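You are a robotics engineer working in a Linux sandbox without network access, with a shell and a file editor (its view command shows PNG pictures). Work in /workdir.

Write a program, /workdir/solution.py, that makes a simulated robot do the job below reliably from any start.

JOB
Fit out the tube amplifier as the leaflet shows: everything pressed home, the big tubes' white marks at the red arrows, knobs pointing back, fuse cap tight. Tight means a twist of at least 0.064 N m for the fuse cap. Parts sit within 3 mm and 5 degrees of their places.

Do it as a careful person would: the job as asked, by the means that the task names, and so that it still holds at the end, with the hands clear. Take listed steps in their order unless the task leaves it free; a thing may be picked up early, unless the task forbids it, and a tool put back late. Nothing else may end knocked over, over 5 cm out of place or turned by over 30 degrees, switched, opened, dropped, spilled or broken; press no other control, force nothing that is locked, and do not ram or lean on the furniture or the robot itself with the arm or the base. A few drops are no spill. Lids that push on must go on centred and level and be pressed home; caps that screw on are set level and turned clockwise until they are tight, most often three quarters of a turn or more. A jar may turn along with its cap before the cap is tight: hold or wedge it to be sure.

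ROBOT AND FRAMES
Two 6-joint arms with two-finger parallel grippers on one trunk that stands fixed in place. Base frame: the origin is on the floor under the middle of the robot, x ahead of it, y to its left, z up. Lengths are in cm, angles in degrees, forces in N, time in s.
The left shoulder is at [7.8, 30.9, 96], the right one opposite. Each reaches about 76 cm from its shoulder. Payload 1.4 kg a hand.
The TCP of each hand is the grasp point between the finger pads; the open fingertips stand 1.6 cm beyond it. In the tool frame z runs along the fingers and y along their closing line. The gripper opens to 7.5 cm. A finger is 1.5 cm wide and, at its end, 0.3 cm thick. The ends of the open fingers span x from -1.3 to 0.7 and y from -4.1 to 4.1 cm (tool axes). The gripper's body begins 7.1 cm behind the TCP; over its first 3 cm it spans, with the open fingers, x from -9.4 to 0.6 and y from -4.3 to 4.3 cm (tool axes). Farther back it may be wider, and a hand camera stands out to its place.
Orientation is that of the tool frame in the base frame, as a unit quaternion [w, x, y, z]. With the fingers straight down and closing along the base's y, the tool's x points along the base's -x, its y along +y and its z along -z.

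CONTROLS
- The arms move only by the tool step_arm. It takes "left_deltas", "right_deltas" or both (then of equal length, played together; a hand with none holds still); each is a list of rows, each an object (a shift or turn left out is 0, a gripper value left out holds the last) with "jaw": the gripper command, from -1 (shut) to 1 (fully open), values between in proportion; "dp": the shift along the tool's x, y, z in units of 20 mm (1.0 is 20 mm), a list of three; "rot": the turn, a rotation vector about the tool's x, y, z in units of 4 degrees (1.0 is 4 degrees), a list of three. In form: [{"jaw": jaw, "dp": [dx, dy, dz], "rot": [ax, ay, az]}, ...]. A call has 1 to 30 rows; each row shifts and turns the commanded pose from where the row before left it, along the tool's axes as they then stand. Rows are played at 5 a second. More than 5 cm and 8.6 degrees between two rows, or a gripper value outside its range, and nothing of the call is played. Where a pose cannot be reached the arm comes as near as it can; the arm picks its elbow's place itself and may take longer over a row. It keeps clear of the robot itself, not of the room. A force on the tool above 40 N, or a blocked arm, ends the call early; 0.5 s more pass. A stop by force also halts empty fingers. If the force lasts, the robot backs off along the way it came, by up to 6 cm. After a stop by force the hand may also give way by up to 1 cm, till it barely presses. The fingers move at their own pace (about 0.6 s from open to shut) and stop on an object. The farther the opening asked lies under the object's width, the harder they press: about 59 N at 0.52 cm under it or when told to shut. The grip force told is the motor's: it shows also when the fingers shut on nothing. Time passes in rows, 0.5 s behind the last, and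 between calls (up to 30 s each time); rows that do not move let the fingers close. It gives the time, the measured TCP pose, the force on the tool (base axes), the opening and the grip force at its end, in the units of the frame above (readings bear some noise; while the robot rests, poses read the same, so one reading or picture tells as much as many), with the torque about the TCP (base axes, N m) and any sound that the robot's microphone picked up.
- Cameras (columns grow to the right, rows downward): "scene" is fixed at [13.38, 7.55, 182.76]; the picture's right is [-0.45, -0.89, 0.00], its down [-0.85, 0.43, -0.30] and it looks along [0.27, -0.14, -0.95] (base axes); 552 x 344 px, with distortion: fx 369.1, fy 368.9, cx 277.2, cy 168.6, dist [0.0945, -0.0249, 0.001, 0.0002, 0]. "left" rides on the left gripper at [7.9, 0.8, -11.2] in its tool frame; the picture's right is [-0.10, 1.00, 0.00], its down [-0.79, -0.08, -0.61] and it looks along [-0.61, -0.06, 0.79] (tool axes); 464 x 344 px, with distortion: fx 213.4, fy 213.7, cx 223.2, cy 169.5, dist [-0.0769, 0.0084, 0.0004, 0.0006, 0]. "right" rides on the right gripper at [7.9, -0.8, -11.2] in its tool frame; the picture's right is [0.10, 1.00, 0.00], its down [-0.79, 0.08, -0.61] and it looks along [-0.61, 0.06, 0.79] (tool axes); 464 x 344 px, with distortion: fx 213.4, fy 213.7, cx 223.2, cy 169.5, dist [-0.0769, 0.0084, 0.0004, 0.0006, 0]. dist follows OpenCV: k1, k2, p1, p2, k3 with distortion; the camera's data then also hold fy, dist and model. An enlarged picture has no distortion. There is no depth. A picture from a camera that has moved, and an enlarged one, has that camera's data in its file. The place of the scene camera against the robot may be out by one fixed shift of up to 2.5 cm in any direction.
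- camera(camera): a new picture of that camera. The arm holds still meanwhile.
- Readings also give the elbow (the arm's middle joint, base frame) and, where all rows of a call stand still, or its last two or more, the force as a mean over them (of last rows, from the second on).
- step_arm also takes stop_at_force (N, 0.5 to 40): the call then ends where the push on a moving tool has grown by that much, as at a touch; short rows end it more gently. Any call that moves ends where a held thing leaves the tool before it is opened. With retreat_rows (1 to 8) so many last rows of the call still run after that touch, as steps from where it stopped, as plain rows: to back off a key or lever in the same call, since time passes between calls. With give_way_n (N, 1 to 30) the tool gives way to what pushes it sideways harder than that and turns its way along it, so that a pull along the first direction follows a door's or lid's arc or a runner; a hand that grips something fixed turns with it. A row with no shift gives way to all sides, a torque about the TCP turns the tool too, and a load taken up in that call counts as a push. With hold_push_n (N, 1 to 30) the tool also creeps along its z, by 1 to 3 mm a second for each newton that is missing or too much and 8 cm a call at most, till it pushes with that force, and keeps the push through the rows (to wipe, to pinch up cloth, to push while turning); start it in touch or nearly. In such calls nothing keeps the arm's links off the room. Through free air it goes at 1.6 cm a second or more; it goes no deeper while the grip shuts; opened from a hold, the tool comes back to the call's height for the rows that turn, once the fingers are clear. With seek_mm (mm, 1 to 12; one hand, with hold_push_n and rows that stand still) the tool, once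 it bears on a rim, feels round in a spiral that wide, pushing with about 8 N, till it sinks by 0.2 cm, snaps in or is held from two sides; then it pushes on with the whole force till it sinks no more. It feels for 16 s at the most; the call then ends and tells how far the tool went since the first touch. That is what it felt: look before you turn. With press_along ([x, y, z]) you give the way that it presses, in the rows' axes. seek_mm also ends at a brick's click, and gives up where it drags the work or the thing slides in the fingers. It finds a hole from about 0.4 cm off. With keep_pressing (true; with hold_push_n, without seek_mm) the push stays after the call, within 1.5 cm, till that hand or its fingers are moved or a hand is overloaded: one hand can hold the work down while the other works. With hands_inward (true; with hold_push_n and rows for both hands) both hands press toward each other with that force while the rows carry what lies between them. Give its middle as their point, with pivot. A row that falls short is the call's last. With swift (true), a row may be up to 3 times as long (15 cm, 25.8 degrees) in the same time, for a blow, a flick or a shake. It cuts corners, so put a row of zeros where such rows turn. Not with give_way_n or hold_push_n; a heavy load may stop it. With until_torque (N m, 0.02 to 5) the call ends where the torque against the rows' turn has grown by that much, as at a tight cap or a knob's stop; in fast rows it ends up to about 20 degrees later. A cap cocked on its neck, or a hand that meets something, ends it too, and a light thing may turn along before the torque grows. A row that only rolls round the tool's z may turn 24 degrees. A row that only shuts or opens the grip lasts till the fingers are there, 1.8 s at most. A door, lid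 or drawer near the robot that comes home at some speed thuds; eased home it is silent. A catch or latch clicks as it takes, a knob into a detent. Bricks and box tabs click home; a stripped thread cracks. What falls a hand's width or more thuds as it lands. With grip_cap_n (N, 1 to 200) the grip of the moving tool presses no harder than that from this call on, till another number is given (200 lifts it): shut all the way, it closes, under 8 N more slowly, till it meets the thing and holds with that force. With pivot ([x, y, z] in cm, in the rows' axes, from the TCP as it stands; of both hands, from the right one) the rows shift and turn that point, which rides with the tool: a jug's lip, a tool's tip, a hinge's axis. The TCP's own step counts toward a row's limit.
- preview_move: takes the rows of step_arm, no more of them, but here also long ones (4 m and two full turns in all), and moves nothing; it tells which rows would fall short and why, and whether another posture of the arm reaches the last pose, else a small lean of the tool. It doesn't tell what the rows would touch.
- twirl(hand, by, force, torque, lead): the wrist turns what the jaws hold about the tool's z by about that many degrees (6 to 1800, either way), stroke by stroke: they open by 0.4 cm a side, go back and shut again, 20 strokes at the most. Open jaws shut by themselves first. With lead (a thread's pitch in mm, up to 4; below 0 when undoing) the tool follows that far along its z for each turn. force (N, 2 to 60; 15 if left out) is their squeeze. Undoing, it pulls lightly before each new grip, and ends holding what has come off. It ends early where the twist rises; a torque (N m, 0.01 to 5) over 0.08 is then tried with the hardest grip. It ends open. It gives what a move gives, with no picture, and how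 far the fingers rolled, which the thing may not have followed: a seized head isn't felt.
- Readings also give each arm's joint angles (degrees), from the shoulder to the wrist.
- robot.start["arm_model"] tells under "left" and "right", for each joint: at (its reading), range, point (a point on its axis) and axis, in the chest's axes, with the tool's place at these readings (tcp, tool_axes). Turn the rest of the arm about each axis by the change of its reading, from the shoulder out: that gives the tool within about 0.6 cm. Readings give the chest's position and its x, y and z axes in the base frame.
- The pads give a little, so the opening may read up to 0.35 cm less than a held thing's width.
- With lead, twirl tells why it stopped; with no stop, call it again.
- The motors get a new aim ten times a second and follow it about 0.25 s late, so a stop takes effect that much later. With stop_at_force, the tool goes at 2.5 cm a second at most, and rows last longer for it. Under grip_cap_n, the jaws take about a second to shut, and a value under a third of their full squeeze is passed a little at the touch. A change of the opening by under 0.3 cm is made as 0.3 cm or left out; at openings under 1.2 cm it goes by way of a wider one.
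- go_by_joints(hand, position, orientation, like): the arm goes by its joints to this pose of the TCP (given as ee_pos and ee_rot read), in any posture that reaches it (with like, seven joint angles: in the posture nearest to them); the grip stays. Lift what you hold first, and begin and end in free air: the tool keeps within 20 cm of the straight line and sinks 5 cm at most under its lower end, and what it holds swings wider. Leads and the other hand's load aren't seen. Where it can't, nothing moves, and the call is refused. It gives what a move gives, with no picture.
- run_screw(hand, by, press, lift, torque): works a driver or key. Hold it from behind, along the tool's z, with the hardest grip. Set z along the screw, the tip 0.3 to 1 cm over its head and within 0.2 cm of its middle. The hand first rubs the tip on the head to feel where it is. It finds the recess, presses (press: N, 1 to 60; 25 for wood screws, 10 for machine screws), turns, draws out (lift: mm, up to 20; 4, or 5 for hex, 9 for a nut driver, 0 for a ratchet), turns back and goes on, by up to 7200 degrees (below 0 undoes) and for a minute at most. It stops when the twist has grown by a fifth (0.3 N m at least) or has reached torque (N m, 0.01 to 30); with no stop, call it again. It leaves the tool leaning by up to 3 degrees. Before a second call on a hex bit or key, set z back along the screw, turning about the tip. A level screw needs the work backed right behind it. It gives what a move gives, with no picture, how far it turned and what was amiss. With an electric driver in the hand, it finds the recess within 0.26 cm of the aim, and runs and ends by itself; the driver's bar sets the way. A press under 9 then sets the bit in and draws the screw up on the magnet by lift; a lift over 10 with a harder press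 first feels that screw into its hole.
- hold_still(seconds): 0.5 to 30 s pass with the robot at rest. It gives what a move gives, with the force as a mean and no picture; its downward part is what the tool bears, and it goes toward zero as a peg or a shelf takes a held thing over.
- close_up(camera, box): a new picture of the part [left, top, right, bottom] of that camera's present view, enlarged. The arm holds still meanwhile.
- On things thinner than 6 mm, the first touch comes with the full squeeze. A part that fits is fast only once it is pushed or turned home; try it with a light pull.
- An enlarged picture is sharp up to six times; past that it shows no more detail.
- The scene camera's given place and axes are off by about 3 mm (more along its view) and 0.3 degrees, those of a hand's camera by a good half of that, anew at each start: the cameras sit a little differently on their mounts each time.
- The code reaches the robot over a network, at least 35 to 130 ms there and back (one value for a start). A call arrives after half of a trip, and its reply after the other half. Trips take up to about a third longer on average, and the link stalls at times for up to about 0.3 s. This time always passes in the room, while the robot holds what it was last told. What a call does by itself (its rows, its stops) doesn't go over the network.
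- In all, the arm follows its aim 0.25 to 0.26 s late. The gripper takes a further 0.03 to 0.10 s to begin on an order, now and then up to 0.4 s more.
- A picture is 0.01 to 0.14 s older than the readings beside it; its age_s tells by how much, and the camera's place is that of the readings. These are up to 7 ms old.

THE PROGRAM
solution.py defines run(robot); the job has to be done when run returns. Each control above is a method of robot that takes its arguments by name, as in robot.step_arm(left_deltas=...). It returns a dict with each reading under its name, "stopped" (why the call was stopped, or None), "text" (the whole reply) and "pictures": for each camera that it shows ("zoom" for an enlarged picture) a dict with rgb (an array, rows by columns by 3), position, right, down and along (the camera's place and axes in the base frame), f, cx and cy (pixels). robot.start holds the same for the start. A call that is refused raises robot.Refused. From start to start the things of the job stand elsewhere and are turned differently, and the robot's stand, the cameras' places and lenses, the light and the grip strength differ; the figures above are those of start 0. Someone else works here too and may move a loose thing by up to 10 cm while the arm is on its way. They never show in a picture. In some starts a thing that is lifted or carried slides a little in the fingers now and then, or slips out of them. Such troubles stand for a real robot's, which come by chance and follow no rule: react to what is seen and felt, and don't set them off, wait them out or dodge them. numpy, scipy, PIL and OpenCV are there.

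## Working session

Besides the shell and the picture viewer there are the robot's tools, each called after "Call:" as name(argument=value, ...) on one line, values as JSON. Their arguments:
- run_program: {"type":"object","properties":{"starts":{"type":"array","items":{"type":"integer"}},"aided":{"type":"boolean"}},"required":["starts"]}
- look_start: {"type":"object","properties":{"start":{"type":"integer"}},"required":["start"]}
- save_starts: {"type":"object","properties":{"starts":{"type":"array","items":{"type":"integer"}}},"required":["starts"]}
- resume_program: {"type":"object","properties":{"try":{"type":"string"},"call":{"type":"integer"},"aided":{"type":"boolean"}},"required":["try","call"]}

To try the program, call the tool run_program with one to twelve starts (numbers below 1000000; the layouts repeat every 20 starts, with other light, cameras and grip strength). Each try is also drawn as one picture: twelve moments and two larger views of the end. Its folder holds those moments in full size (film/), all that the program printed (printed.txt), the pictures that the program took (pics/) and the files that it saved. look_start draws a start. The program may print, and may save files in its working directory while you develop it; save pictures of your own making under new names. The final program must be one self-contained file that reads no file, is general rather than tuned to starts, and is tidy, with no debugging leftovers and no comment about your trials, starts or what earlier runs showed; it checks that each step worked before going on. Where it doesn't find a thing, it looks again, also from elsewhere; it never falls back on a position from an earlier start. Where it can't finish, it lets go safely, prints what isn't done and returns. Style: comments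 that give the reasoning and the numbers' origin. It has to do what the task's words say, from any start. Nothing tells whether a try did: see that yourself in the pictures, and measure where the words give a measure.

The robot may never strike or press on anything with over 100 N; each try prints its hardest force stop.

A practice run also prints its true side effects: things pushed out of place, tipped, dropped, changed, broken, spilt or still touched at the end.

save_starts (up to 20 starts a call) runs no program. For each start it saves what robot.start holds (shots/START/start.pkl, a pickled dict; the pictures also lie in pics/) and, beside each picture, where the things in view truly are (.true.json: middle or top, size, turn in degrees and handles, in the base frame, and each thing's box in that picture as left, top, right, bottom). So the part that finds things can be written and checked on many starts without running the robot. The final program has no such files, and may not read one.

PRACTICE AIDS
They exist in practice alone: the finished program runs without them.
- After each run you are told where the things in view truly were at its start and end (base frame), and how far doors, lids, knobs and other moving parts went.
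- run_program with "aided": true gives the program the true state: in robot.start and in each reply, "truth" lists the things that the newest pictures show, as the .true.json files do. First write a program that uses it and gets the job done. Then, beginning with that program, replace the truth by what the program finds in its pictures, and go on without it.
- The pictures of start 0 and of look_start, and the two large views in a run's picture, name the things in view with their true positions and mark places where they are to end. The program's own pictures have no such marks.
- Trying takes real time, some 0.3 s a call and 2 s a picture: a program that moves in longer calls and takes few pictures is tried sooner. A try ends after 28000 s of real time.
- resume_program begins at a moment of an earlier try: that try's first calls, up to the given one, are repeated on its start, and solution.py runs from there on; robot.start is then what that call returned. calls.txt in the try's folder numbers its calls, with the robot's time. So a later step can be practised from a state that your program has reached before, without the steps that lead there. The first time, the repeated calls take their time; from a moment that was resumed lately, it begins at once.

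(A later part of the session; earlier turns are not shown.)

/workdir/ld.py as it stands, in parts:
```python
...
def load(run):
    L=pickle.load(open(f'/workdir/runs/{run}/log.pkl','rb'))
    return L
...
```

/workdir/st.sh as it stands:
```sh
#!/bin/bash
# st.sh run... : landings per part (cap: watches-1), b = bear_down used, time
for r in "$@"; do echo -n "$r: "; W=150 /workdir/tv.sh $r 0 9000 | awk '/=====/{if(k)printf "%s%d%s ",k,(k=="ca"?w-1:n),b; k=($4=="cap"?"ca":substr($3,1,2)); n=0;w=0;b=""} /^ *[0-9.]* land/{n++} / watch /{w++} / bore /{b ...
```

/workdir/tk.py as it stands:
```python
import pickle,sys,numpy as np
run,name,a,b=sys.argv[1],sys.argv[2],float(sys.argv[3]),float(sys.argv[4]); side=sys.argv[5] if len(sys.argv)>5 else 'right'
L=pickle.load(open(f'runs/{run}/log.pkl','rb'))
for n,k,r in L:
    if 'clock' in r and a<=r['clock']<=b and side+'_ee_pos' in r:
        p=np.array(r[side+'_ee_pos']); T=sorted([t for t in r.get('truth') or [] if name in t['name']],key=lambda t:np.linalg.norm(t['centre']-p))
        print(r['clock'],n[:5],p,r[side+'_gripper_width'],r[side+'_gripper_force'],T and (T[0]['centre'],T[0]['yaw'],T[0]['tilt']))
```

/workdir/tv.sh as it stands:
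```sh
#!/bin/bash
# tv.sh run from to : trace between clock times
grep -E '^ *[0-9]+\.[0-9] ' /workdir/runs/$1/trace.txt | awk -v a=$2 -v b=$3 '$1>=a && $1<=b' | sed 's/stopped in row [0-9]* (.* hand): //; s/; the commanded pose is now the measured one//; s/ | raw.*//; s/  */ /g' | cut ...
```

Call:
run_program(starts=[20,22,23,24,25,26], aided=true)

```text
start 20: the program ran to its end; ended at 1176 s after 809 calls; force stops 0; side effects: none; picture: runs/025_start20/film.png
truly, at the start (base frame, cm): rectifier tube middle [53.0, 30.0, 79.6], turned -55.0 degrees; output tube middle [45.5, 22.5, 80.7], turned -140.0 degrees; output tube middle [45.5, 30.0, 80.7], turned -70.0 degrees; driver tube middle [59.5, -21.5, 78.6], turned -90.0 degrees; driver tube middle [59.5, -26.7, 78.6], turned -90.0 degrees; driver tube middle [59.5, -31.9, 78.6], turned -90.0 degrees; tube shield middle [52.0, -21.1, 78.4], turned -90.0 degrees; tube shield middle [52.0, -26.7, 78.4], turned -90.0 degrees; tube shield middle [52.0, -32.3, 78.4], turned -90.0 degrees; fuse cap middle [60.0, 24.0, 76.6], turned -90.0 degrees; pointer knob middle [43.7, -12.8, 76.4], turned -65.0 degrees; pointer knob middle [43.7, -18.6, 76.4], turned -130.0 degrees; pointer knob middle [43.7, -24.4, 76.4], turned -25.0 degrees; pointer knob middle [43.7, -30.2, 76.4], turned -105.0 degrees
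truly, at the end (base frame, cm): rectifier tube middle [58.1, 13.0, 84.5], turned -89.0 degrees; output tube middle [58.1, 6.5, 85.6], turned -90.0 degrees; output tube middle [58.1, 0.0, 85.6], turned -90.0 degrees; tube shield middle [58.1, -12.5, 83.4], turned -90.0 degrees; tube shield middle [58.1, -6.5, 83.4], turned -90.0 degrees; tube shield middle [64.1, -12.5, 83.4], turned -87.0 degrees; fuse cap middle [51.5, 13.0, 83.0], turned 153.0 degrees; pointer knob middle [51.5, 4.5, 81.7], turned -90.0 degrees; pointer knob middle [51.5, -12.0, 81.7], turned -89.0 degrees; pointer knob middle [51.5, -1.0, 81.7], turned -89.0 degrees; pointer knob middle [51.5, -6.5, 81.7], turned -90.0 degrees
All parts are home and the fuse cap is tight.

start 22: the program ran to its end; ended at 1057 s after 737 calls; force stops 0; side effects: none; picture: runs/025_start22/film.png
truly, at the start (base frame, cm): rectifier tube middle [53.0, 30.0, 79.6], turned -55.0 degrees; output tube middle [45.5, 22.5, 80.7], turned -140.0 degrees; output tube middle [45.5, 30.0, 80.7], turned -70.0 degrees; driver tube middle [59.5, -21.5, 78.6], turned -90.0 degrees; driver tube middle [59.5, -26.7, 78.6], turned -90.0 degrees; driver tube middle [59.5, -31.9, 78.6], turned -90.0 degrees; tube shield middle [52.0, -21.1, 78.4], turned -90.0 degrees; tube shield middle [52.0, -26.7, 78.4], turned -90.0 degrees; tube shield middle [52.0, -32.3, 78.4], turned -90.0 degrees; fuse cap middle [60.0, 24.0, 76.6], turned -90.0 degrees; pointer knob middle [43.7, -12.8, 76.4], turned -65.0 degrees; pointer knob middle [43.7, -18.6, 76.4], turned -130.0 degrees; pointer knob middle [43.7, -24.4, 76.4], turned -25.0 degrees; pointer knob middle [43.7, -30.2, 76.4], turned -105.0 degrees
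truly, at the end (base frame, cm): rectifier tube middle [58.1, 13.0, 84.5], turned -90.0 degrees; output tube middle [58.1, 6.5, 85.6], turned -89.0 degrees; output tube middle [58.1, 0.0, 85.6], turned -90.0 degrees; tube shield middle [58.1, -12.5, 83.4], turned -89.0 degrees; tube shield middle [58.1, -6.5, 83.4], turned -90.0 degrees; tube shield middle [64.1, -12.5, 83.4], turned -90.0 degrees; fuse cap middle [51.5, 13.0, 83.0], turned -92.0 degrees; pointer knob middle [51.5, 4.5, 81.7], turned -89.0 degrees; pointer knob middle [51.5, -1.0, 81.7], turned -90.0 degrees; pointer knob middle [51.5, -12.0, 81.7], turned -90.0 degrees; pointer knob middle [51.5, -6.5, 81.7], turned -90.0 degrees
All parts are home and the fuse cap is tight.

start 23: the program ran to its end; ended at 1067 s after 785 calls; force stops 0; side effects: none; picture: runs/025_start23/film.png
truly, at the start (base frame, cm): rectifier tube middle [53.0, 30.0, 79.6], turned -55.0 degrees; output tube middle [45.5, 22.5, 80.7], turned -140.0 degrees; output tube middle [45.5, 30.0, 80.7], turned -70.0 degrees; driver tube middle [59.5, -21.5, 78.6], turned -90.0 degrees; driver tube middle [59.5, -26.7, 78.6], turned -90.0 degrees; driver tube middle [59.5, -31.9, 78.6], turned -90.0 degrees; tube shield middle [52.0, -21.1, 78.4], turned -90.0 degrees; tube shield middle [52.0, -26.7, 78.4], turned -90.0 degrees; tube shield middle [52.0, -32.3, 78.4], turned -90.0 degrees; fuse cap middle [60.0, 24.0, 76.6], turned -90.0 degrees; pointer knob middle [43.7, -12.8, 76.4], turned -65.0 degrees; pointer knob middle [43.7, -18.6, 76.4], turned -130.0 degrees; pointer knob middle [43.7, -24.4, 76.4], turned -25.0 degrees; pointer knob middle [43.7, -30.2, 76.4], turned -105.0 degrees
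truly, at the end (base frame, cm): rectifier tube middle [58.1, 13.0, 84.5], turned -90.0 degrees; output tube middle [58.1, 6.5, 85.6], turned -91.0 degrees; output tube middle [58.1, 0.0, 85.6], turned -90.0 degrees; tube shield middle [58.1, -12.5, 83.4], turned -90.0 degrees; tube shield middle [58.1, -6.5, 83.4], turned -89.0 degrees; tube shield middle [64.1, -12.5, 83.4], turned -89.0 degrees; fuse cap middle [51.5, 13.0, 83.0], turned -89.0 degrees; pointer knob middle [51.5, 4.5, 81.7], turned -89.0 degrees; pointer knob middle [51.5, -1.0, 81.7], turned -90.0 degrees; pointer knob middle [51.5, -12.0, 81.7], turned -90.0 degrees; pointer knob middle [51.5, -6.5, 81.7], turned -90.0 degrees
All parts are home and the fuse cap is tight.

start 24: the program ran to its end; ended at 1203 s after 839 calls; force stops 0; side effects: none; picture: runs/025_start24/film.png
truly, at the start (base frame, cm): rectifier tube middle [53.0, 30.0, 79.6], turned -55.0 degrees; output tube middle [45.5, 22.5, 80.7], turned -140.0 degrees; output tube middle [45.5, 30.0, 80.7], turned -70.0 degrees; driver tube middle [59.5, -21.5, 78.6], turned -90.0 degrees; driver tube middle [59.5, -26.7, 78.6], turned -90.0 degrees; driver tube middle [59.5, -31.9, 78.6], turned -90.0 degrees; tube shield middle [52.0, -21.1, 78.4], turned -90.0 degrees; tube shield middle [52.0, -26.7, 78.4], turned -90.0 degrees; tube shield middle [52.0, -32.3, 78.4], turned -90.0 degrees; fuse cap middle [60.0, 24.0, 76.6], turned -90.0 degrees; pointer knob middle [43.7, -12.8, 76.4], turned -65.0 degrees; pointer knob middle [43.7, -18.6, 76.4], turned -130.0 degrees; pointer knob middle [43.7, -24.4, 76.4], turned -25.0 degrees; pointer knob middle [43.7, -30.2, 76.4], turned -105.0 degrees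; amplifier kit board middle [55.0, 0.0, 75.7], turned -90.0 degrees; amplifier chassis middle [58.0, 0.0, 81.2], turned -90.0 degrees
truly, at the end (base frame, cm): rectifier tube middle [58.1, 13.0, 84.5], turned -92.0 degrees; output tube middle [58.1, 6.5, 85.6], turned -91.0 degrees; output tube middle [58.1, 0.0, 85.6], turned -90.0 degrees; tube shield middle [58.1, -12.5, 83.4], turned -91.0 degrees; tube shield middle [58.1, -6.5, 83.4], turned -91.0 degrees; tube shield middle [64.1, -12.5, 83.4], turned -87.0 degrees; fuse cap middle [51.5, 13.0, 83.0], turned -88.0 degrees; pointer knob middle [51.5, -12.0, 81.7], turned -90.0 degrees; pointer knob middle [51.5, -1.0, 81.7], turned -90.0 degrees; pointer knob middle [51.5, -6.5, 81.7], turned -89.0 degrees; pointer knob middle [51.5, 4.5, 81.7], turned -91.0 degrees
All parts are home and the fuse cap is tight.

start 25: the program ran to its end; ended at 1198 s after 821 calls; force stops 0; side effects: none; picture: runs/025_start25/film.png
truly, at the start (base frame, cm): rectifier tube middle [53.0, 30.0, 79.6], turned -55.0 degrees; output tube middle [45.5, 22.5, 80.7], turned -140.0 degrees; output tube middle [45.5, 30.0, 80.7], turned -70.0 degrees; driver tube middle [59.5, -21.5, 78.6], turned -90.0 degrees; driver tube middle [59.5, -26.7, 78.6], turned -90.0 degrees; driver tube middle [59.5, -31.9, 78.6], turned -90.0 degrees; tube shield middle [52.0, -21.1, 78.4], turned -90.0 degrees; tube shield middle [52.0, -26.7, 78.4], turned -90.0 degrees; tube shield middle [52.0, -32.3, 78.4], turned -90.0 degrees; fuse cap middle [60.0, 24.0, 76.6], turned -90.0 degrees; pointer knob middle [43.7, -12.8, 76.4], turned -65.0 degrees; pointer knob middle [43.7, -18.6, 76.4], turned -130.0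 degrees; pointer knob middle [43.7, -24.4, 76.4], turned -25.0 degrees; pointer knob middle [43.7, -30.2, 76.4], turned -105.0 degrees; amplifier kit board middle [55.0, 0.0, 75.7], turned -90.0 degrees; amplifier chassis middle [58.0, 0.0, 81.2], turned -90.0 degrees
truly, at the end (base frame, cm): rectifier tube middle [58.1, 13.0, 84.5], turned -90.0 degrees; output tube middle [58.1, 6.5, 85.6], turned -90.0 degrees; output tube middle [58.1, 0.0, 85.6], turned -90.0 degrees; tube shield middle [58.1, -12.5, 83.4], turned -90.0 degrees; tube shield middle [58.1, -6.5, 83.4], turned -90.0 degrees; tube shield middle [64.1, -12.5, 83.4], turned -88.0 degrees; fuse cap middle [51.5, 13.0, 83.0], turned -89.0 degrees; pointer knob middle [51.5, -6.5, 81.7], turned -90.0 degrees; pointer knob middle [51.5, 4.5, 81.7], turned -90.0 degrees; pointer knob middle [51.5, -12.0, 81.7], turned -90.0 degrees; pointer knob middle [51.5, -1.0, 81.7], turned -93.0 degrees
All parts are home and the fuse cap is tight.

start 26: the program ran to its end; ended at 618 s after 847 calls; force stops 0; side effects: none; picture: runs/025_start26/film.png
truly, at the start (base frame, cm): rectifier tube middle [53.0, 30.0, 79.6], turned -55.0 degrees; output tube middle [45.5, 22.5, 80.7], turned -140.0 degrees; output tube middle [45.5, 30.0, 80.7], turned -70.0 degrees; driver tube middle [59.5, -21.5, 78.6], turned -90.0 degrees; driver tube middle [59.5, -26.7, 78.6], turned -90.0 degrees; driver tube middle [59.5, -31.9, 78.6], turned -90.0 degrees; tube shield middle [52.0, -21.1, 78.4], turned -90.0 degrees; tube shield middle [52.0, -26.7, 78.4], turned -90.0 degrees; tube shield middle [52.0, -32.3, 78.4], turned -90.0 degrees; fuse cap middle [60.0, 24.0, 76.6], turned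 -90.0 degrees; pointer knob middle [43.7, -12.8, 76.4], turned -65.0 degrees; pointer knob middle [43.7, -18.6, 76.4], turned -130.0 degrees; pointer knob middle [43.7, -24.4, 76.4], turned -25.0 degrees; pointer knob middle [43.7, -30.2, 76.4], turned -105.0 degrees; amplifier kit board middle [55.0, 0.0, 75.7], turned -90.0 degrees; amplifier chassis middle [58.0, 0.0, 81.2], turned -90.0 degrees
truly, at the end (base frame, cm): cartridge fuse middle [53.5, 21.5, 77.0], turned -90.0 degrees; rectifier tube middle [53.0, 30.0, 79.6], turned -55.0 degrees; output tube middle [58.0, 0.0, 85.6], turned -91.0 degrees; output tube middle [53.4, 0.2, 82.0], turned 41.0 degrees; driver tube middle [59.5, -21.5, 78.6], turned -90.0 degrees; driver tube middle [59.5, -26.7, 78.6], turned -90.0 degrees; driver tube middle [59.5, -31.9, 78.6], turned -90.0 degrees; tube shield middle [52.0, -21.1, 78.4], turned -90.0 degrees; tube shield middle [52.0, -26.7, 78.4], turned -90.0 degrees; tube shield middle [52.0, -32.3, 78.4], turned -90.0 degrees; fuse cap middle [60.0, 24.0, 76.6], turned -90.0 degrees; pointer knob middle [43.7, -12.8, 76.4], turned -65.0 degrees; pointer knob middle [43.7, -18.6, 76.4], turned -130.0 degrees; pointer knob middle [43.7, -24.4, 76.4], turned -25.0 degrees; pointer knob middle [43.7, -30.2, 76.4], turned -105.0 degrees
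Stopped: no output tube could be taken to its place. Not fitted: output tube, rectifier tube, driver tube, driver tube, driver tube, shield, shield, shield, fuse, fuse cap, knob, knob, knob, knob.
```

```bash
cd /workdir; ./st.sh 025_start2{0,2,3,4,5,6}; W=170 ./tv.sh 025_start26 85 190
```

```text
025_start20: ou1b ou1b re1 dr2b dr1b dr1b sh1b sh1b sh1b fu1 ca4 kn2b kn0! kn1b kn1b kn0! kn2b  1175.5s
025_start22: ou1b ou1b re1 dr1b dr1b dr1b sh1b sh1b sh1b fu1 ca2 kn2b kn2b kn1b kn1b  1057.3s
025_start23: ou1b ou1b re1b dr1b dr1b dr1b sh1b sh1b sh1b fu1 ca1 kn1b kn0! kn1b kn1b kn1b  1067.3s
025_start24: ou1b ou1b re1b dr1b dr4b dr2b sh1b sh1b sh1b fu1 ca2 kn3b kn1b kn3b kn1b  1202.7s
025_start25: ou1b ou1b re1 dr1b dr2b dr1b sh1b sh1b sh1b fu3 ca2 kn2b kn1b kn1b kn1b  1198.2s
025_start26: ou6b! ou1b ou0! ou0! ou0! ou0! ou0! ou0!  618.1s
 85.7 aim [-0.49 -0.03 2.84] F [-1.1 0.2 0.9]
 90.5 RESYNC [-0.08 0.85 0.37 -1.71 -0.09 -0.02]
 90.5 watch sh 0.61/95 [3.5] - [-0.49 0.54 2.88] y-177.6 t3.0 err [ 0.84 -0.62 1.33] yaw -2.6 tilt 4
 95.1 land [-0.63 0.8 2.13] F [-5.4 3.2 5.7]
 96.3 aim [-0.66 0.78 1.99] F [-0.5 0.2 11.5]
 97.8 aim [-0.6 0.76 2.31] F [ 0.2 -0.1 3.9]
 102.4 RESYNC [ 0.18 0.54 0.14 -2.28 -0.18 0.11]
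 102.4 watch sh 0.54/147 [3.1] - [-0.61 0.75 2.39] y-179.0 t2.8 err [ 0.98 -0.71 1.25] yaw -2.0 tilt 1
 106.8 land [-0.66 0.61 2.16] F [-6.4 4.2 7.1]
 108.0 aim [-0.72 0.6 1.99] F [-5.9 3.8 13. ]
 109.6 aim [-0.69 0.63 2.28] F [-1. 1.1 3.4]
 114.4 RESYNC [ 0.14 0.84 -0.11 -2.72 -0.4 0.22]
 114.4 watch sh 0.54/142 [3.2] - [-0.56 0.73 2.39] y179.9 t2.9 err [ 1.05 -0.72 1.24] yaw -2.1 tilt 1
 119.1 land [ 1.61 -0.65 2.01] F [-5.6 5. 6.6]
 120.3 aim [ 1.69 -0.73 1.81] F [-1.2 1.6 10.4]
 121.9 aim [ 3.05 -1.57 2.17] F [-0.2 0.1 1.3]
 127.5 RESYNC [ 0.02 -1.99 0.47 9.38 -0.15 0.02]
 127.5 watch sh 0.52/78 [] - [ 3.28 -1.88 2.38] y-179.6 t7.9 err [ 1.06 -0.65 1.29] yaw 0.4 tilt 24
 132.1 land [-2.79 0.9 0.21] F [-0.1 -0.5 3.5]
 134.9 aim [-4.41 1.49 0.19] F [ 3.1 -1.3 11.5]
 136.2 aim [-4.48 1.48 0.14] F [ 4.1 -2.5 12.4]
 143.3 !! 137 the arm was blocked (hand on something outside) None 30
 144.9 aim [-1.37 -0.35 -1.51] F [-0.7 0.9 3. ]
 146.1 bore [-1.41 -0.37 -1.47] F [-0.2 0.9 0.7]
 146.1 pressed False slip [ 0. -0.02 -0.03]
 147.7 aim [-1.43 -0.36 -1.47] F [ 0.6 -0.3 0.1]
 152.3 RESYNC [-0.05 -1.16 0.97 -2.1 -0.1 0.04]
 152.3 inspect output tube False sh 0.36/94 [] - [ 0. 0. -1.47] y179.7 t0.0 err [ 4.6 -0.2 1.99] yaw -131.3 tilt 91
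 152.3 TROUBLE check the output tube isn't in its place
 152.3 RECOVER
 156.0 ===== output tube (0.0, 0.0) call 148
 156.0 survey left ((-13, 20, 15), 0, 10)
 158.7 inspect output tube True sh 0.84/272 [0.7] - [-12.52 22.49 -4.69] y130.1 t0.2 err [-0.04 -0.02 0.07] yaw 0.1 tilt 0
 158.7 inspect rectifier tube True sh 0.89/322 [0.5] M [-4.99 30.03 -4.77] y-144.7 t0.2 err [-0. 0.02 -0.01] yaw 0.3 tilt 0
 158.7 inspect fuse True sh 0.84/47 [0.5] - [-4.47 21.52 -4.99] y-0.1 t0.2 err [ 0.03 0.02 -0.03] tyaw -90.0 tilt 0
 158.7 survey left ((-13, 27, 11), 0, 5)
 163.0 inspect output tube True sh 0.86/337 [1.4] M [-12.52 22.51 -4.71] y130.0 t0.2 err [-0.04 0.01 0.05] yaw -0.0 tilt 0
 163.0 inspect rectifier tube True sh 0.90/324 [0.6] M [-5. 30.03 -4.76] y-144.6 t0.3 err [-0.01 0.02 -0. ] yaw 0.4 tilt 0
 163.0 inspect fuse cap True sh 0.94/61 [0.8] - [ 2.11 24.01 -5. ] y-0.0 t0.2 err [ 0.1 0.01 -0.04] tyaw -90.0 tilt 0
 163.0 survey right ((-13, 20, 15), 0, 10)
 171.9 inspect knob True sh 0.86/78 [0.7] M [-14.3 -24.36 -4.94] y64.8 t0.2 err [-0.01 0.04 0.02] yaw -0.2 tilt 0
 171.9 inspect knob True sh 0.89/83 [0.9] M [-14.3 -30.16 -4.98] y-15.0 t0.3 err [-0. 0.05 -0.02] yaw 0.0 tilt 0
 171.9 inspect knob True sh 0.88/80 [0.5] M [-14.3 -18.57 -4.95] y-40.1 t0.3 err [-0. 0.03 0.01] yaw -0.1 tilt 0
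 171.9 inspect shield True sh 0.92/117 [0.5] - [ -6.01 -21.07 -4.93] y-0.0 t0.1 err [-0.01 0.03 0.03] tyaw -90.0 tilt 0
 171.9 inspect shield True sh 0.94/125 [1.8] - [ -6. -32.28 -4.98] y-0.0 t0.0 err [-0. 0.02 -0.02] tyaw -90.0 tilt 0
 171.9 inspect shield True sh 0.91/114 [0.5] - [ -6.01 -26.67 -4.94] y-0.0 t0.1 err [-0.01 0.03 0.02] tyaw -90.0 tilt 0
 171.9 inspect knob True sh 0.87/82 [0.6] M [-14.3 -12.77 -4.96] y24.4 t0.0 err [-0. 0.03 0. ] yaw -0.6 tilt 0
 171.9 inspect driver tube True sh 0.85/51 [3.2] - [ 1.46 -21.46 -4.46] y0.4 t0.6 err [-0.06 0.02 0. ] tyaw -90.0 tilt 0
 171.9 survey right ((-13, 27, 11), 0, 5)
 176.8 inspect driver tube True sh 0.88/53 [0.9] - [ 1.52 -26.68 -4.48] y-0.1 t0.9 err [-0.02 0.02 -0.02] tyaw -90.0 tilt 0
 176.8 inspect knob True sh 0.87/79 [0.7] M [-14.3 -24.37 -4.95] y64.9 t0.2 err [-0. 0.04 0.01] yaw -0.1 tilt 0
 176.8 inspect knob True sh 0.87/81 [0.3] M [-14.3 -30.15 -4.98] y-15.0 t0.3 err [-0. 0.05 -0.02] yaw 0.0 tilt 0
 176.8 inspect knob True sh 0.89/82 [0.7] M [-14.29 -18.57 -4.94] y-40.1 t0.3 err [-0. 0.03 0.02] yaw -0.1 tilt 0
 176.8 inspect shield True sh 0.92/92 [0.4] - [ -6. -21.07 -4.93] y-0.0 t0.1 err [-0.01 0.03 0.03] tyaw -90.0 tilt 0
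 176.8 inspect shield True sh 0.96/90 [1.1] - [ -6. -32.26 -4.96] y-0.0 t0.1 err [-0. 0.04 0. ] tyaw -90.0 tilt 0
 176.8 inspect shield True sh 0.92/114 [0.9] - [ -5.99 -26.68 -4.94] y-0.0 t0.2 err [0.01 0.02 0.02] tyaw -90.0 tilt 0
 176.8 inspect knob True sh 0.91/88 [1.1] M [-14.29 -12.77 -4.95] y24.6 t0.1 err [0.01 0.03 0.01] yaw -0.4 tilt 0
 176.8 inspect driver tube True sh 0.90/54 [2.1] - [ 1.5 -21.46 -4.44] y0.2 t0.8 err [-0.03 0.02 0.02] tyaw -90.0 tilt 0
 176.8 inspect driver tube True sh 0.92/55 [1.9] - [ 1.59 -31.85 -4.48] y0.1 t0.8 err [ 0.05 0.05 -0.02] tyaw -90.0 tilt 0
 176.8 survey right ((-10, 16, 11), 50, 5)
 183.2 inspect driver tube True sh 0.90/54 [1.5] - [ 1.52 -26.69 -4.47] y-0.4 t0.9 err [-0.02 0.02 -0.01] tyaw -90.0 tilt 0
 183.2 inspect knob True sh 0.91/88 [0.9] M [-14.29 -24.36 -4.94] y65.0 t0.2 err [0. 0.04 0.02] yaw -0.0 tilt 0
 183.2 inspect knob True sh 0.94/94 [1.6] M [-14.3 -30.16 -4.95] y-14.9 t0.3 err [-0. 0.04 0.01] yaw 0.1 tilt 0
 183.2 inspect knob True sh 0.89/84 [0.6] M [-14.29 -18.57 -4.95] y-40.0 t0.3 err [0. 0.03 0.01] yaw -0.0 tilt 0
 183.2 inspect shield True sh 0.94/122 [0.6] - [ -6.01 -21.09 -4.93] y-0.0 t0.1 err [-0.01 0.02 0.03] tyaw -90.0 tilt 0
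 183.2 inspect shield True sh 0.94/125 [0.3] - [ -5.99 -26.68 -4.94] y-0.0 t0.2 err [-0. 0.02 0.02] tyaw -90.0 tilt 0
 183.2 inspect knob True sh 0.87/78 [1.6] M [-14.3 -12.78 -4.95] y24.6 t0.1 err [0. 0.02 0.01] yaw -0.4 tilt 0
 183.2 inspect driver tube True sh 0.90/54 [2.5] - [ 1.47 -21.45 -4.46] y0.5 t0.6 err [-0.05 0.02 0. ] tyaw -90.0 tilt 0
 183.2 survey right ((-9, 33, 11), -55, 5)
```

```bash
cd /workdir && for s in 20 22 25; do echo == $s; awk '/===== fuse cap/{p=1} /===== knob/{p=0} p' runs/025_start$s/trace.txt | grep -E " M \[.*F |sweep|!!|TROUBLE" | sed 's/  */ /g' | cut -c1-150; done
```

```text
== 20
 680.5 sweep (40, -80, 50)
 680.5 M [ 0.02 -0.01 -0.01] F [-0.5 0.6 0. ] 1.96 err [ 1.36 -1.84 -1.04] tyaw -87.0 tilt 1
 696.9 M [ 0.02 -0.01 0.01] F [-2.3 -0.9 -1.3] 2.0 err [ 0.29 -2.06 -1.39] tyaw 154.0 tilt 0
 714.4 M [ 0. -0.17 0.07] F [-2.6 0. -0.6] 1.99 err [ 0.26 -1.96 -1.18] tyaw 34.0 tilt 0
 732.0 M [ 0.05 -0.04 0.03] F [-1.9 0. 0.1] 1.99 err [ 0.32 -2.18 -1.15] tyaw -86.0 tilt 0
 749.5 M [0. 0.09 0.02] F [-1.3 0. 0.2] 2.0 err [ 0.31 -2.17 -0.88] tyaw 155.0 tilt 0
 767.2 M [-0.02 0.07 0.02] F [-1.3 -1.2 0. ] 1.99 err [ 0.29 -2.19 -1.3 ] tyaw 35.0 tilt 0
 784.9 M [-0.07 0.1 0. ] F [-0.2 -0.5 0.1] 1.98 err [ 0.26 -2.1 -1.15] tyaw -85.0 tilt 0
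 802.6 M [-0.03 0.07 0.02] F [-1.5 -0.5 -1.7] 2.0 err [ 0.33 -2.29 -0.92] tyaw 156.0 tilt 0
 820.5 M [0. 0.13 0.03] F [-1.1 -1. -0.2] 1.98 err [ 0.3 -2.2 -1.06] tyaw 35.0 tilt 0
 837.9 M [0.03 0.01 0.03] F [-1.5 0.4 -0.2] 1.98 err [ 0.27 -2.06 -1.16] tyaw -85.0 tilt 0
 855.4 M [-0.01 0. 0.07] F [-1.6 -0.3 1.1] 2.0 err [ 0.31 -2.13 -1.06] tyaw 156.0 tilt 0
 873.1 M [ 0.15 -0.15 0.34] F [-3. -1.4 -0.7] 2.0 err [ 0.28 -1.95 -1.17] tyaw 152.0 tilt 0
 890.8 M [-0.04 -0.02 0.2 ] F [-3.4 -0.7 0.4] 2.0 err [ 0.3 -2.09 -0.71] tyaw 153.0 tilt 0
 892.0 M [-0.01 0.05 -0.01] F [-0.2 -0.1 0.1] 3.4 err [ 0.31 -2.06 -0.84] tyaw 153.0 tilt 0
== 22
 643.7 sweep (40, -80, 35)
 643.7 M [0.13 0.1 0.04] F [ 0.6 -0.4 -0.1] 1.96 err [ 0.78 -1.39 -1.04] tyaw -94.0 tilt 0
 660.4 M [-0.07 0.05 -0.01] F [-1.2 0.1 0. ] 2.0 err [ 0.21 -1.44 -1.73] tyaw 147.0 tilt 0
 677.7 M [-0.06 0.09 0.04] F [-0.2 -0.5 -0.3] 1.98 err [ 0.2 -1.45 -1.62] tyaw 28.0 tilt 0
 695.0 M [-0.05 0.1 0. ] F [-1.4 -0.8 -0.3] 2.0 err [ 0.19 -1.47 -1.33] tyaw -92.0 tilt 0
 712.3 M [-0.01 -0.06 0.04] F [-2.2 -0.2 0.7] 2.0 err [ 0.16 -1.32 -1.92] tyaw 150.0 tilt 0
 729.6 M [ 0.03 -0.02 0.05] F [-3.3 0.3 -0.2] 2.0 err [ 0.19 -1.49 -1.38] tyaw 30.0 tilt 0
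 746.9 M [-0.12 -0.04 0.04] F [-1.2 -0.2 -0.2] 2.0 err [ 0.17 -1.42 -1.68] tyaw -90.0 tilt 0
 764.4 M [ 0.02 -0.06 0. ] F [-3.1 0. -0.7] 2.0 err [ 0.18 -1.43 -1.5 ] tyaw 150.0 tilt 0
 781.9 M [ 0.01 -0.02 0.04] F [-1.8 -1.2 -0.7] 1.98 err [ 0.18 -1.43 -1.78] tyaw 30.0 tilt 0
 799.4 M [-0.08 -0.29 0.13] F [-3.3 -0.6 0.5] 2.0 err [ 0.18 -1.41 -1.59] tyaw -87.0 tilt 0
 816.7 M [ 0.1 -0.04 0.4 ] F [-3.1 -0.9 0.3] 2.0 err [ 0.18 -1.3 -1.59] tyaw -93.0 tilt 0
 817.9 M [-0.01 0. 0. ] F [-1.8 0.2 0.3] 3.4 err [ 0.26 -1.34 -1.53] tyaw -92.0 tilt 0
== 25
 760.6 sweep (40, -80, 50)
 760.6 M [ 0.19 -0.05 -0.03] F [-2.2 -0.4 0.2] 1.95 err [ 1.43 -1.76 -0.87] tyaw -88.0 tilt 0
 777.9 M [-0.07 0.13 0.04] F [-0.5 -1. 0.3] 1.99 err [ 0.4 -2.13 -1.41] tyaw 155.0 tilt 0
 795.5 M [-0.07 0.09 0.01] F [-2.1 -0.8 -0.4] 1.97 err [ 0.43 -2.25 -0.86] tyaw 35.0 tilt 0
 813.3 M [-0.07 -0.02 0.06] F [-2.1 -0.9 0.2] 1.99 err [ 0.43 -2.12 -1.27] tyaw -85.0 tilt 0
 831.3 M [-0.01 0.02 -0.02] F [-1.2 -1.8 -0.3] 1.99 err [ 0.41 -2.13 -1.15] tyaw 156.0 tilt 0
 849.3 M [-0.06 0.03 0.06] F [-1.8 0.2 -0.6] 1.97 err [ 0.39 -2.15 -0.99] tyaw 36.0 tilt 0
 867.1 M [-0.05 0.08 0.04] F [-1. -0.8 0.8] 1.97 err [ 0.41 -2.17 -0.87] tyaw -83.0 tilt 0
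 885.1 M [-0.03 -0.12 0.01] F [-3.9 1.5 0.1] 1.99 err [ 0.4 -2.19 -0.99] tyaw 158.0 tilt 0
 902.8 M [0.06 0.16 0.06] F [-0.9 -1.9 -1. ] 1.99 err [ 0.41 -2.19 -1.24] tyaw 39.0 tilt 0
 920.3 M [ 0. -0.02 0.11] F [-2.4 -0.4 0.6] 1.97 err [ 0.41 -2.28 -0.78] tyaw -81.0 tilt 0
 938.1 M [ 0.01 -0.11 0.24] F [-0.3 -1.6 0.2] 1.97 err [ 0.4 -2.15 -0.88] tyaw -89.0 tilt 0
 956.3 M [ 0.08 -0.04 0.3 ] F [-1.8 -2. -0.4] 1.99 err [ 0.37 -1.96 -1.2 ] tyaw -89.0 tilt 0
 957.5 M [ 0.03 -0.01 0.01] F [-0.8 0.9 0.6] 3.4 err [ 0.42 -1.95 -1.17] tyaw -89.0 tilt 0
```

View /workdir/runs/025_start26/film.png

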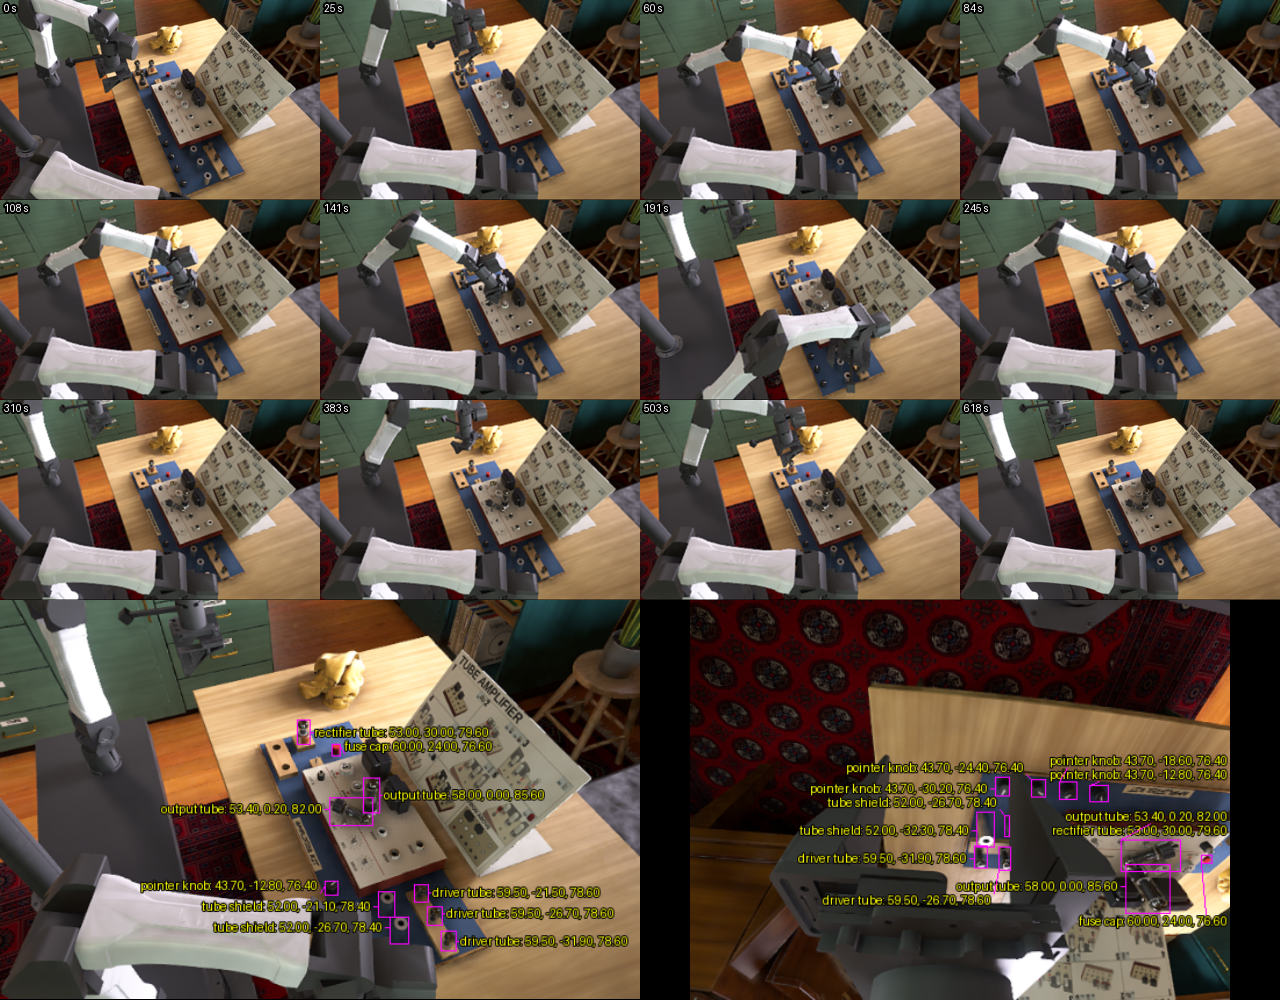

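```bash
cd /workdir && grep -E '^ *[0-9]+\.[0-9] ' runs/025_start26/trace.txt | awk '$1>=18 && $1<=91' | grep -vE "inspect (knob|shield|driver|fuse|rect)" | sed 's/  */ /g' | cut -c1-220; python3 tk.py 025_start26 "output" 28 66 left; cat sh.py
```

```text
 25.4 look True sh 0.92/819 inn [-1.74 -1.03 1.2 0.39 1.62 2.77]
 25.4 inspect output tube True sh 0.84/330 [0.6] M [-12.53 30.01 -4.79] y-160.0 t0.1 err [-0.03 -0. -0.03] yaw -0.0 tilt 0
 25.4 inspect output tube True sh 0.87/294 [1.3] - [-12.53 22.51 -4.75] y-0.0 t0.2 err [-0.04 -0.01 0.01] yaw -130.0 tilt 0
 25.4 survey left ((-13, 27, 11), 0, 5)
 33.0 inspect output tube True sh 0.81/307 [0.6] M [-12.51 30. -4.79] y-159.9 t0.1 err [-0.02 -0.01 -0.03] yaw 0.1 tilt 0
 33.0 inspect output tube True sh 0.85/339 [1.1] M [-12.5 22.51 -4.77] y129.9 t0.2 err [-0.01 -0.01 -0.01] yaw -0.1 tilt 0
 33.0 choose ('[-12.51 30. -4.79] y-159.9 t0.1', 'left', (-10, 35, 180.0))
 41.6 inspect output tube True sh 0.88/324 [1.7] M [-12.53 29.97 -4.75] y-159.8 t0.1 err [-0.04 -0.04 0.01] yaw 0.2 tilt 0
 41.6 inspect output tube True sh 0.92/326 [2.3] M [-12.52 22.47 -4.7 ] y130.1 t0.2 err [-0.04 -0.04 0.06] yaw 0.1 tilt 0
 47.5 look True sh 0.64/203 inn [ 0.11 0.1 -0.35 0.08 0.4 0.05]
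 47.5 inspect output tube True sh 0.83/278 [1.8] M [-12.51 29.99 -4.73] y-159.7 t0.2 err [-0.04 -0.01 0.03] yaw 0.3 tilt 0
 52.1 taken 2.86 inside [2.76 0.03 3.77]
 60.3 look True sh 0.87/314 inn [ 0.06 0.2 -0.37 0.16 -0.06 -0.01]
 60.3 watch sh 0.61/91 [6.9, 0.9] - [0.12 0.07 2.76] y-179.7 t8.4 err [ 0.73 -0.58 1.26] yaw -1.7 tilt 1 | raw [ 0. -0. -0. 0.03 0.04 -0.02]
 66.1 watch sh 0.64/97 [12.5, 1.7] - [ 0.84 -0.55 2.32] y-179.8 t8.8 err [ 0.81 -0.59 1.52] yaw -0.8 tilt 9 | raw [ 0.01 -0.01 0. -0.05 -0.06 0.01]
 70.8 land [ 0.76 -0.53 2.3 ] F [-0.1 -0.6 0.3]
 72.0 aim [ 0.69 -0.51 1.33] F [-1.4 -0.1 2.9]
 73.6 aim [ 0.84 -0.55 1.65] F [ 1.3 -0.1 -0.3]
 78.4 RESYNC [0.02 0.12 0.05 2.3 0.26 0.04]
 78.4 watch sh 0.62/95 [3.8] - [ 0.6 -0.48 2.71] y177.2 t1.4 err [ 0.97 -0.66 1.37] yaw -4.8 tilt 5 | raw [-0.1 0.04 -0.01 0.13 1.78 2.52]
 82.9 land [-0.15 -0.19 2.67] F [-2. 1.4 2.7]
 84.1 aim [-0.24 -0.18 2.51] F [ 0.7 -0.9 7.4]
 85.7 aim [-0.49 -0.03 2.84] F [-1.1 0.2 0.9]
 90.5 RESYNC [-0.08 0.85 0.37 -1.71 -0.09 -0.02]
 90.5 watch sh 0.61/95 [3.5] - [-0.49 0.54 2.88] y-177.6 t3.0 err [ 0.84 -0.62 1.33] yaw -2.6 tilt 4 | raw [-0.02 0.04 0.01 -0.59 -1.42 -2.35]
33.0 step_ [45.71 27.47 91.18] 7.5 0.0 ([45.5, 30.0, 80.7], -70.0, 0)
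41.6 step_ [46.26 30.48 88.69] 4.31 0.1 ([45.5, 30.0, 80.7], -70.0, 0)
45.1 step_ [45.92 29.96 80.44] 4.31 0.0 ([45.5, 30.0, 80.7], -70.0, 0)
47.5 step_ [45.93 30.1  80.44] 4.31 0.1 ([45.5, 30.0, 80.7], -70.0, 0)
51.0 step_ [45.93 29.98 81.06] 4.31 0.0 ([45.5, 30.0, 80.7], -70.0, 0)
52.1 step_ [46.01 30.03 81.12] 2.86 54.1 ([45.5, 30.0, 80.7], -71.0, 0)
54.4 step_ [45.99 29.95 83.94] 2.83 54.8 ([45.3, 30.0, 82.2], -68.0, 2)
60.3 step_ [58.57 -0.95 89.02] 2.83 54.3 ([57.9, 0.1, 87.0], -88.0, 1)
62.7 step_ [58.03 -0.18 88.54] 2.83 53.7 ([57.4, 0.5, 86.3], -88.0, 9)
"""sh.py run tag:clock ... : draws the notes' close-ups with the model at the noted pose"""
exec(open('dv.py').read())
KN={k.name:k for k in KINDS.values()}
run=sys.argv[1]; L=load(run); cur=[]; ims=[]; lab=[]
for n,k,o in L[1:]:
    if n in('camera','close_up'):
        p=list(o['pictures'].values())[0]; cur.append(p)
    if n=='note':
        if any(k['tag']==a.split(':')[0] and abs(k['clock']-float(a.split(':')[1]))<.06 for a in sys.argv[4:]):
            for p in cur[-2:]:
                s=Shot(dict(p,rgb=rgb(p))); cv=covered_for(run,k)
                if k['tag']=='look': e=kit_model(k['camera'],k['posts'],cv)(np.zeros(9),None)[0]
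                else: e=part_model(KN[k['kind']],k['pose'],View(k['camera'],k['posts'],cv if k['tag']=='inspect' else None),True)(np.zeros(6),None)[0]
                ims.append(draw(s,e)); lab.append('%s %.1f'%(k['tag'],k['clock']))
        cur=[]
sheet(ims,'v/a.png',int(sys.argv[2]),float(sys.argv[3]),lab)
```

```bash
cd /workdir && python3 sh.py 025_start26 4 0.9 inspect:47.5 watch:60.3 watch:66.1 watch:78.4; python3 - <<'E'
import pickle
L=pickle.load(open('/workdir/runs/025_start26/log.pkl','rb'))
for n,k,r in L:
    if n=='step_arm' and 51<r['clock']<67: print(r['clock'],len(k.get('left_deltas',[])),r['left_ee_pos'],r['left_ee_rot'],r['left_wrist_force'],[x for x in r if x not in('pictures','truth','text') and not x.startswith(('left','right','chest','clock','stopped'))])
E
```

```text
52.1 2 [46.01, 30.03, 81.12] [0.332, 0.105, 0.937, -0.018] [-0.7, -0.3, 0.0] []
54.4 8 [45.99, 29.95, 83.94] [0.331, 0.106, 0.937, -0.018] [-0.2, -0.3, -0.9] []
60.3 17 [58.57, -0.95, 89.02] [0.317, 0.268, 0.906, -0.083] [4.2, -2.3, 0.5] []
62.7 5 [58.03, -0.18, 88.54] [0.378, 0.254, 0.882, -0.116] [2.2, -2.3, 0.0] []
66.1 14 [57.97, -0.25, 88.39] [0.379, 0.256, 0.882, -0.116] [0.0, 0.4, -1.6] []
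```

View /workdir/v/a.png

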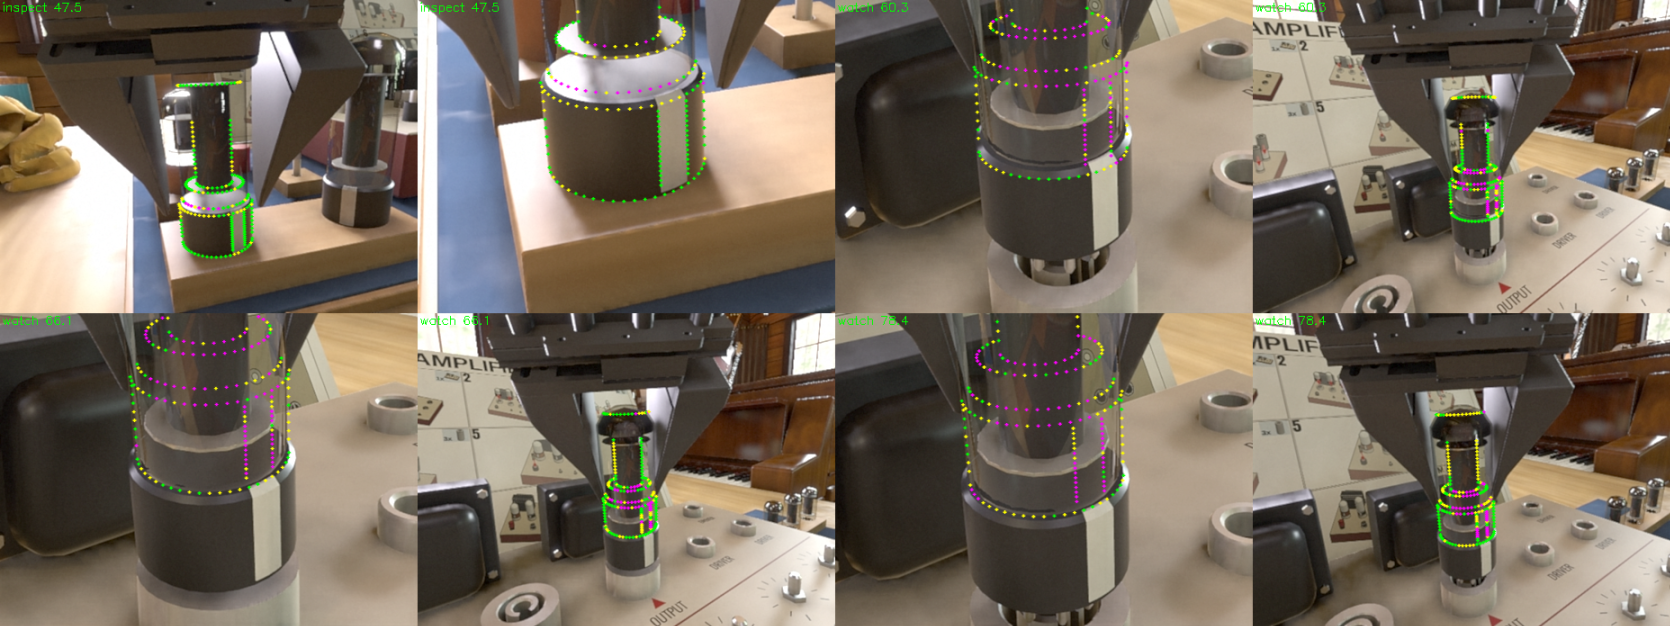

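```bash
cd /workdir; cat > sl.py <<'E'
# sl.py runs : jumps of the held part's true place in the tool frame between calls, away from contact
import pickle,sys,numpy as np
from scipy.spatial.transform import Rotation as R
for run in sys.argv[1:]:
    L=pickle.load(open(f'runs/{run}/log.pkl','rb')); last={}; lifts=0; out=[]
    for n,k,r in L:
        if n!='step_arm': continue
        s='left' if 'left_deltas' in k else 'right'
        if r[s+'_gripper_force']<20 or not isinstance(r.get('truth'),list): last.pop(s,None); continue
        p=np.array(r[s+'_ee_pos']); w,x,y,z=r[s+'_ee_rot']; M=R.from_quat([x,y,z,w]).as_matrix()
        T=[t for t in r['truth'] if 'amplifier' not in t['name'] and (s not in last or t['name']==last[s][0])]
        if not T: continue
        t=min(T,key=lambda t:np.linalg.norm(t['centre']-p)); d=np.array(t['centre'])-p
        if s in last:
            j=M.T@d-last[s][1]
            if np.linalg.norm(j)>.75 and np.linalg.norm(d)<6 and 'hold_push_n' not in k and abs(r[s+'_wrist_force'][2])<6 and abs(last[s][2])<6: out.append('%.0f %s %s'%(r['clock'],t['name'].split()[-1 if 'tube' not in t['name'][-4:] else 0],np.round(M@j,1)))
        last[s]=t['name'],M.T@d,r[s+'_wrist_force'][2]
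        if 'left the tool' in str(r['stopped']): out.append('%.0f LEFT'%r['clock'])
    print(run,'; '.join(out[:8]))
E
python3 sl.py $(ls runs | grep -E "^0(19|2[0-9])"); grep -h " watch " runs/02[345]*/trace.txt | sed 's/  */ /g; s/^ //' | awk '{split($4,a,"/"); k=int(a[1]*20)/20; h[k]++} END{for(k in h) print k,h[k]}' | sort -n | tr '\n' ';'
```

```text
019_start11 56 output [ 0.1  0.7 -0.4]; 102 output [ 0.3  0.5 -0.7]
019_start9 256 driver [ 0.3 -0.7 -0.1]; 616 knob [ 0.4 -1.1 -0.1]
020_start12 
020_start13 
021_start14 42 output [ 0.1  0.7 -0.3]; 100 output [ 0.3  0.5 -0.5]; 267 cap [0.1 1.1 0.2]; 798 cap [-1.   0.2 -0.4]; 819 cap [-1.   0.2 -0.4]; 840 cap [-1.1  0.2 -0.4]; 844 cap [-0.7  0.4  0.2]
021_start15 44 output [ 0.2  0.8 -0.3]; 104 output [ 0.2  0.5 -0.5]; 266 cap [0.  0.9 0.2]
022_start15 43 output [ 0.1  0.8 -0.3]; 102 output [ 0.2  0.6 -0.6]; 247 cap [0.1 0.9 0.2]; 392 LEFT
022_start16 466 cap [-0.6 -1.1  0.3]; 466 LEFT
023_start16 
023_start17 
023_start18 332 driver [ 0.3 -0.9  0.1]; 458 shield [ 0.1 -0.8 -0.3]; 519 shield [ 0.2 -0.8 -0.4]; 961 knob [ 0.4 -1.1 -0.4]; 1312 knob [ 0.4 -1.1 -0.2]
023_start19 
024_start1 97 output [ 0.1  1.2 -0.6]; 151 output [ 0.3  0.8 -1.1]; 720 cap [-1.3  0.8  0.2]; 738 cap [-1.2  0.8  0.2]; 755 cap [-1.3  0.8  0.1]; 773 cap [-1.3  0.8  0.2]; 791 cap [-1.2  0.8  0.2]; 809 cap [-1.2  0.8  0.1]
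024_start18 467 shield [ 0.2 -0.8 -0.4]; 845 knob [-0.  -0.7 -0.3]; 923 knob [ 0.3 -1.  -0.3]; 1068 knob [ 0.3 -0.8 -0.1]
024_start19 
024_start7 59 output [ 0.2  0.8 -0.5]; 117 output [-0.1  0.5 -0.6]; 690 cap [-0.7  0.4 -0.1]; 708 cap [-0.7  0.4 -0.1]; 726 cap [-0.7  0.4 -0.1]; 743 cap [-0.7  0.4 -0.1]; 761 cap [-0.7  0.3 -0.1]; 778 cap [-0.7  0.4 -0.2]
025_start20 1017 knob [ 0.3 -1.  -0.3]
025_start22 66 output [ 0.1  1.  -0.5]; 123 output [ 0.5  0.8 -0.6]; 660 cap [-0.9  1.2 -0.3]; 678 cap [-1.   1.3 -0.3]; 695 cap [-1.   1.2 -0.3]; 712 cap [-0.9  1.2 -0.3]; 730 cap [-1.   1.3 -0.3]; 747 cap [-1.   1.3 -0.3]
025_start23 145 output [-0.1 -0.1  0.8]; 310 driver [ 0.3 -0.7 -0.2]; 419 shield [ 0.3 -0.7 -0.4]; 869 knob [ 0.8 -0.5 -0.2]; 994 knob [ 0.3 -0.9 -0.3]; 1038 knob [ 0.1 -1.1 -0.2]
025_start24 
025_start25 1063 knob [ 0.2 -0.9 -0.3]; 1161 knob [ 0.1 -0.7 -0.3]
025_start26 54 output [-0.2  0.1 -1.3]; 60 output [-0.   0.8 -0.3]; 236 output [ 0.3  0.7 -0.5]
0.5 3;0.6 8;0.65 15;0.7 36;0.75 59;0.8 134;0.85 119;0.9 83;0.95 15;
```

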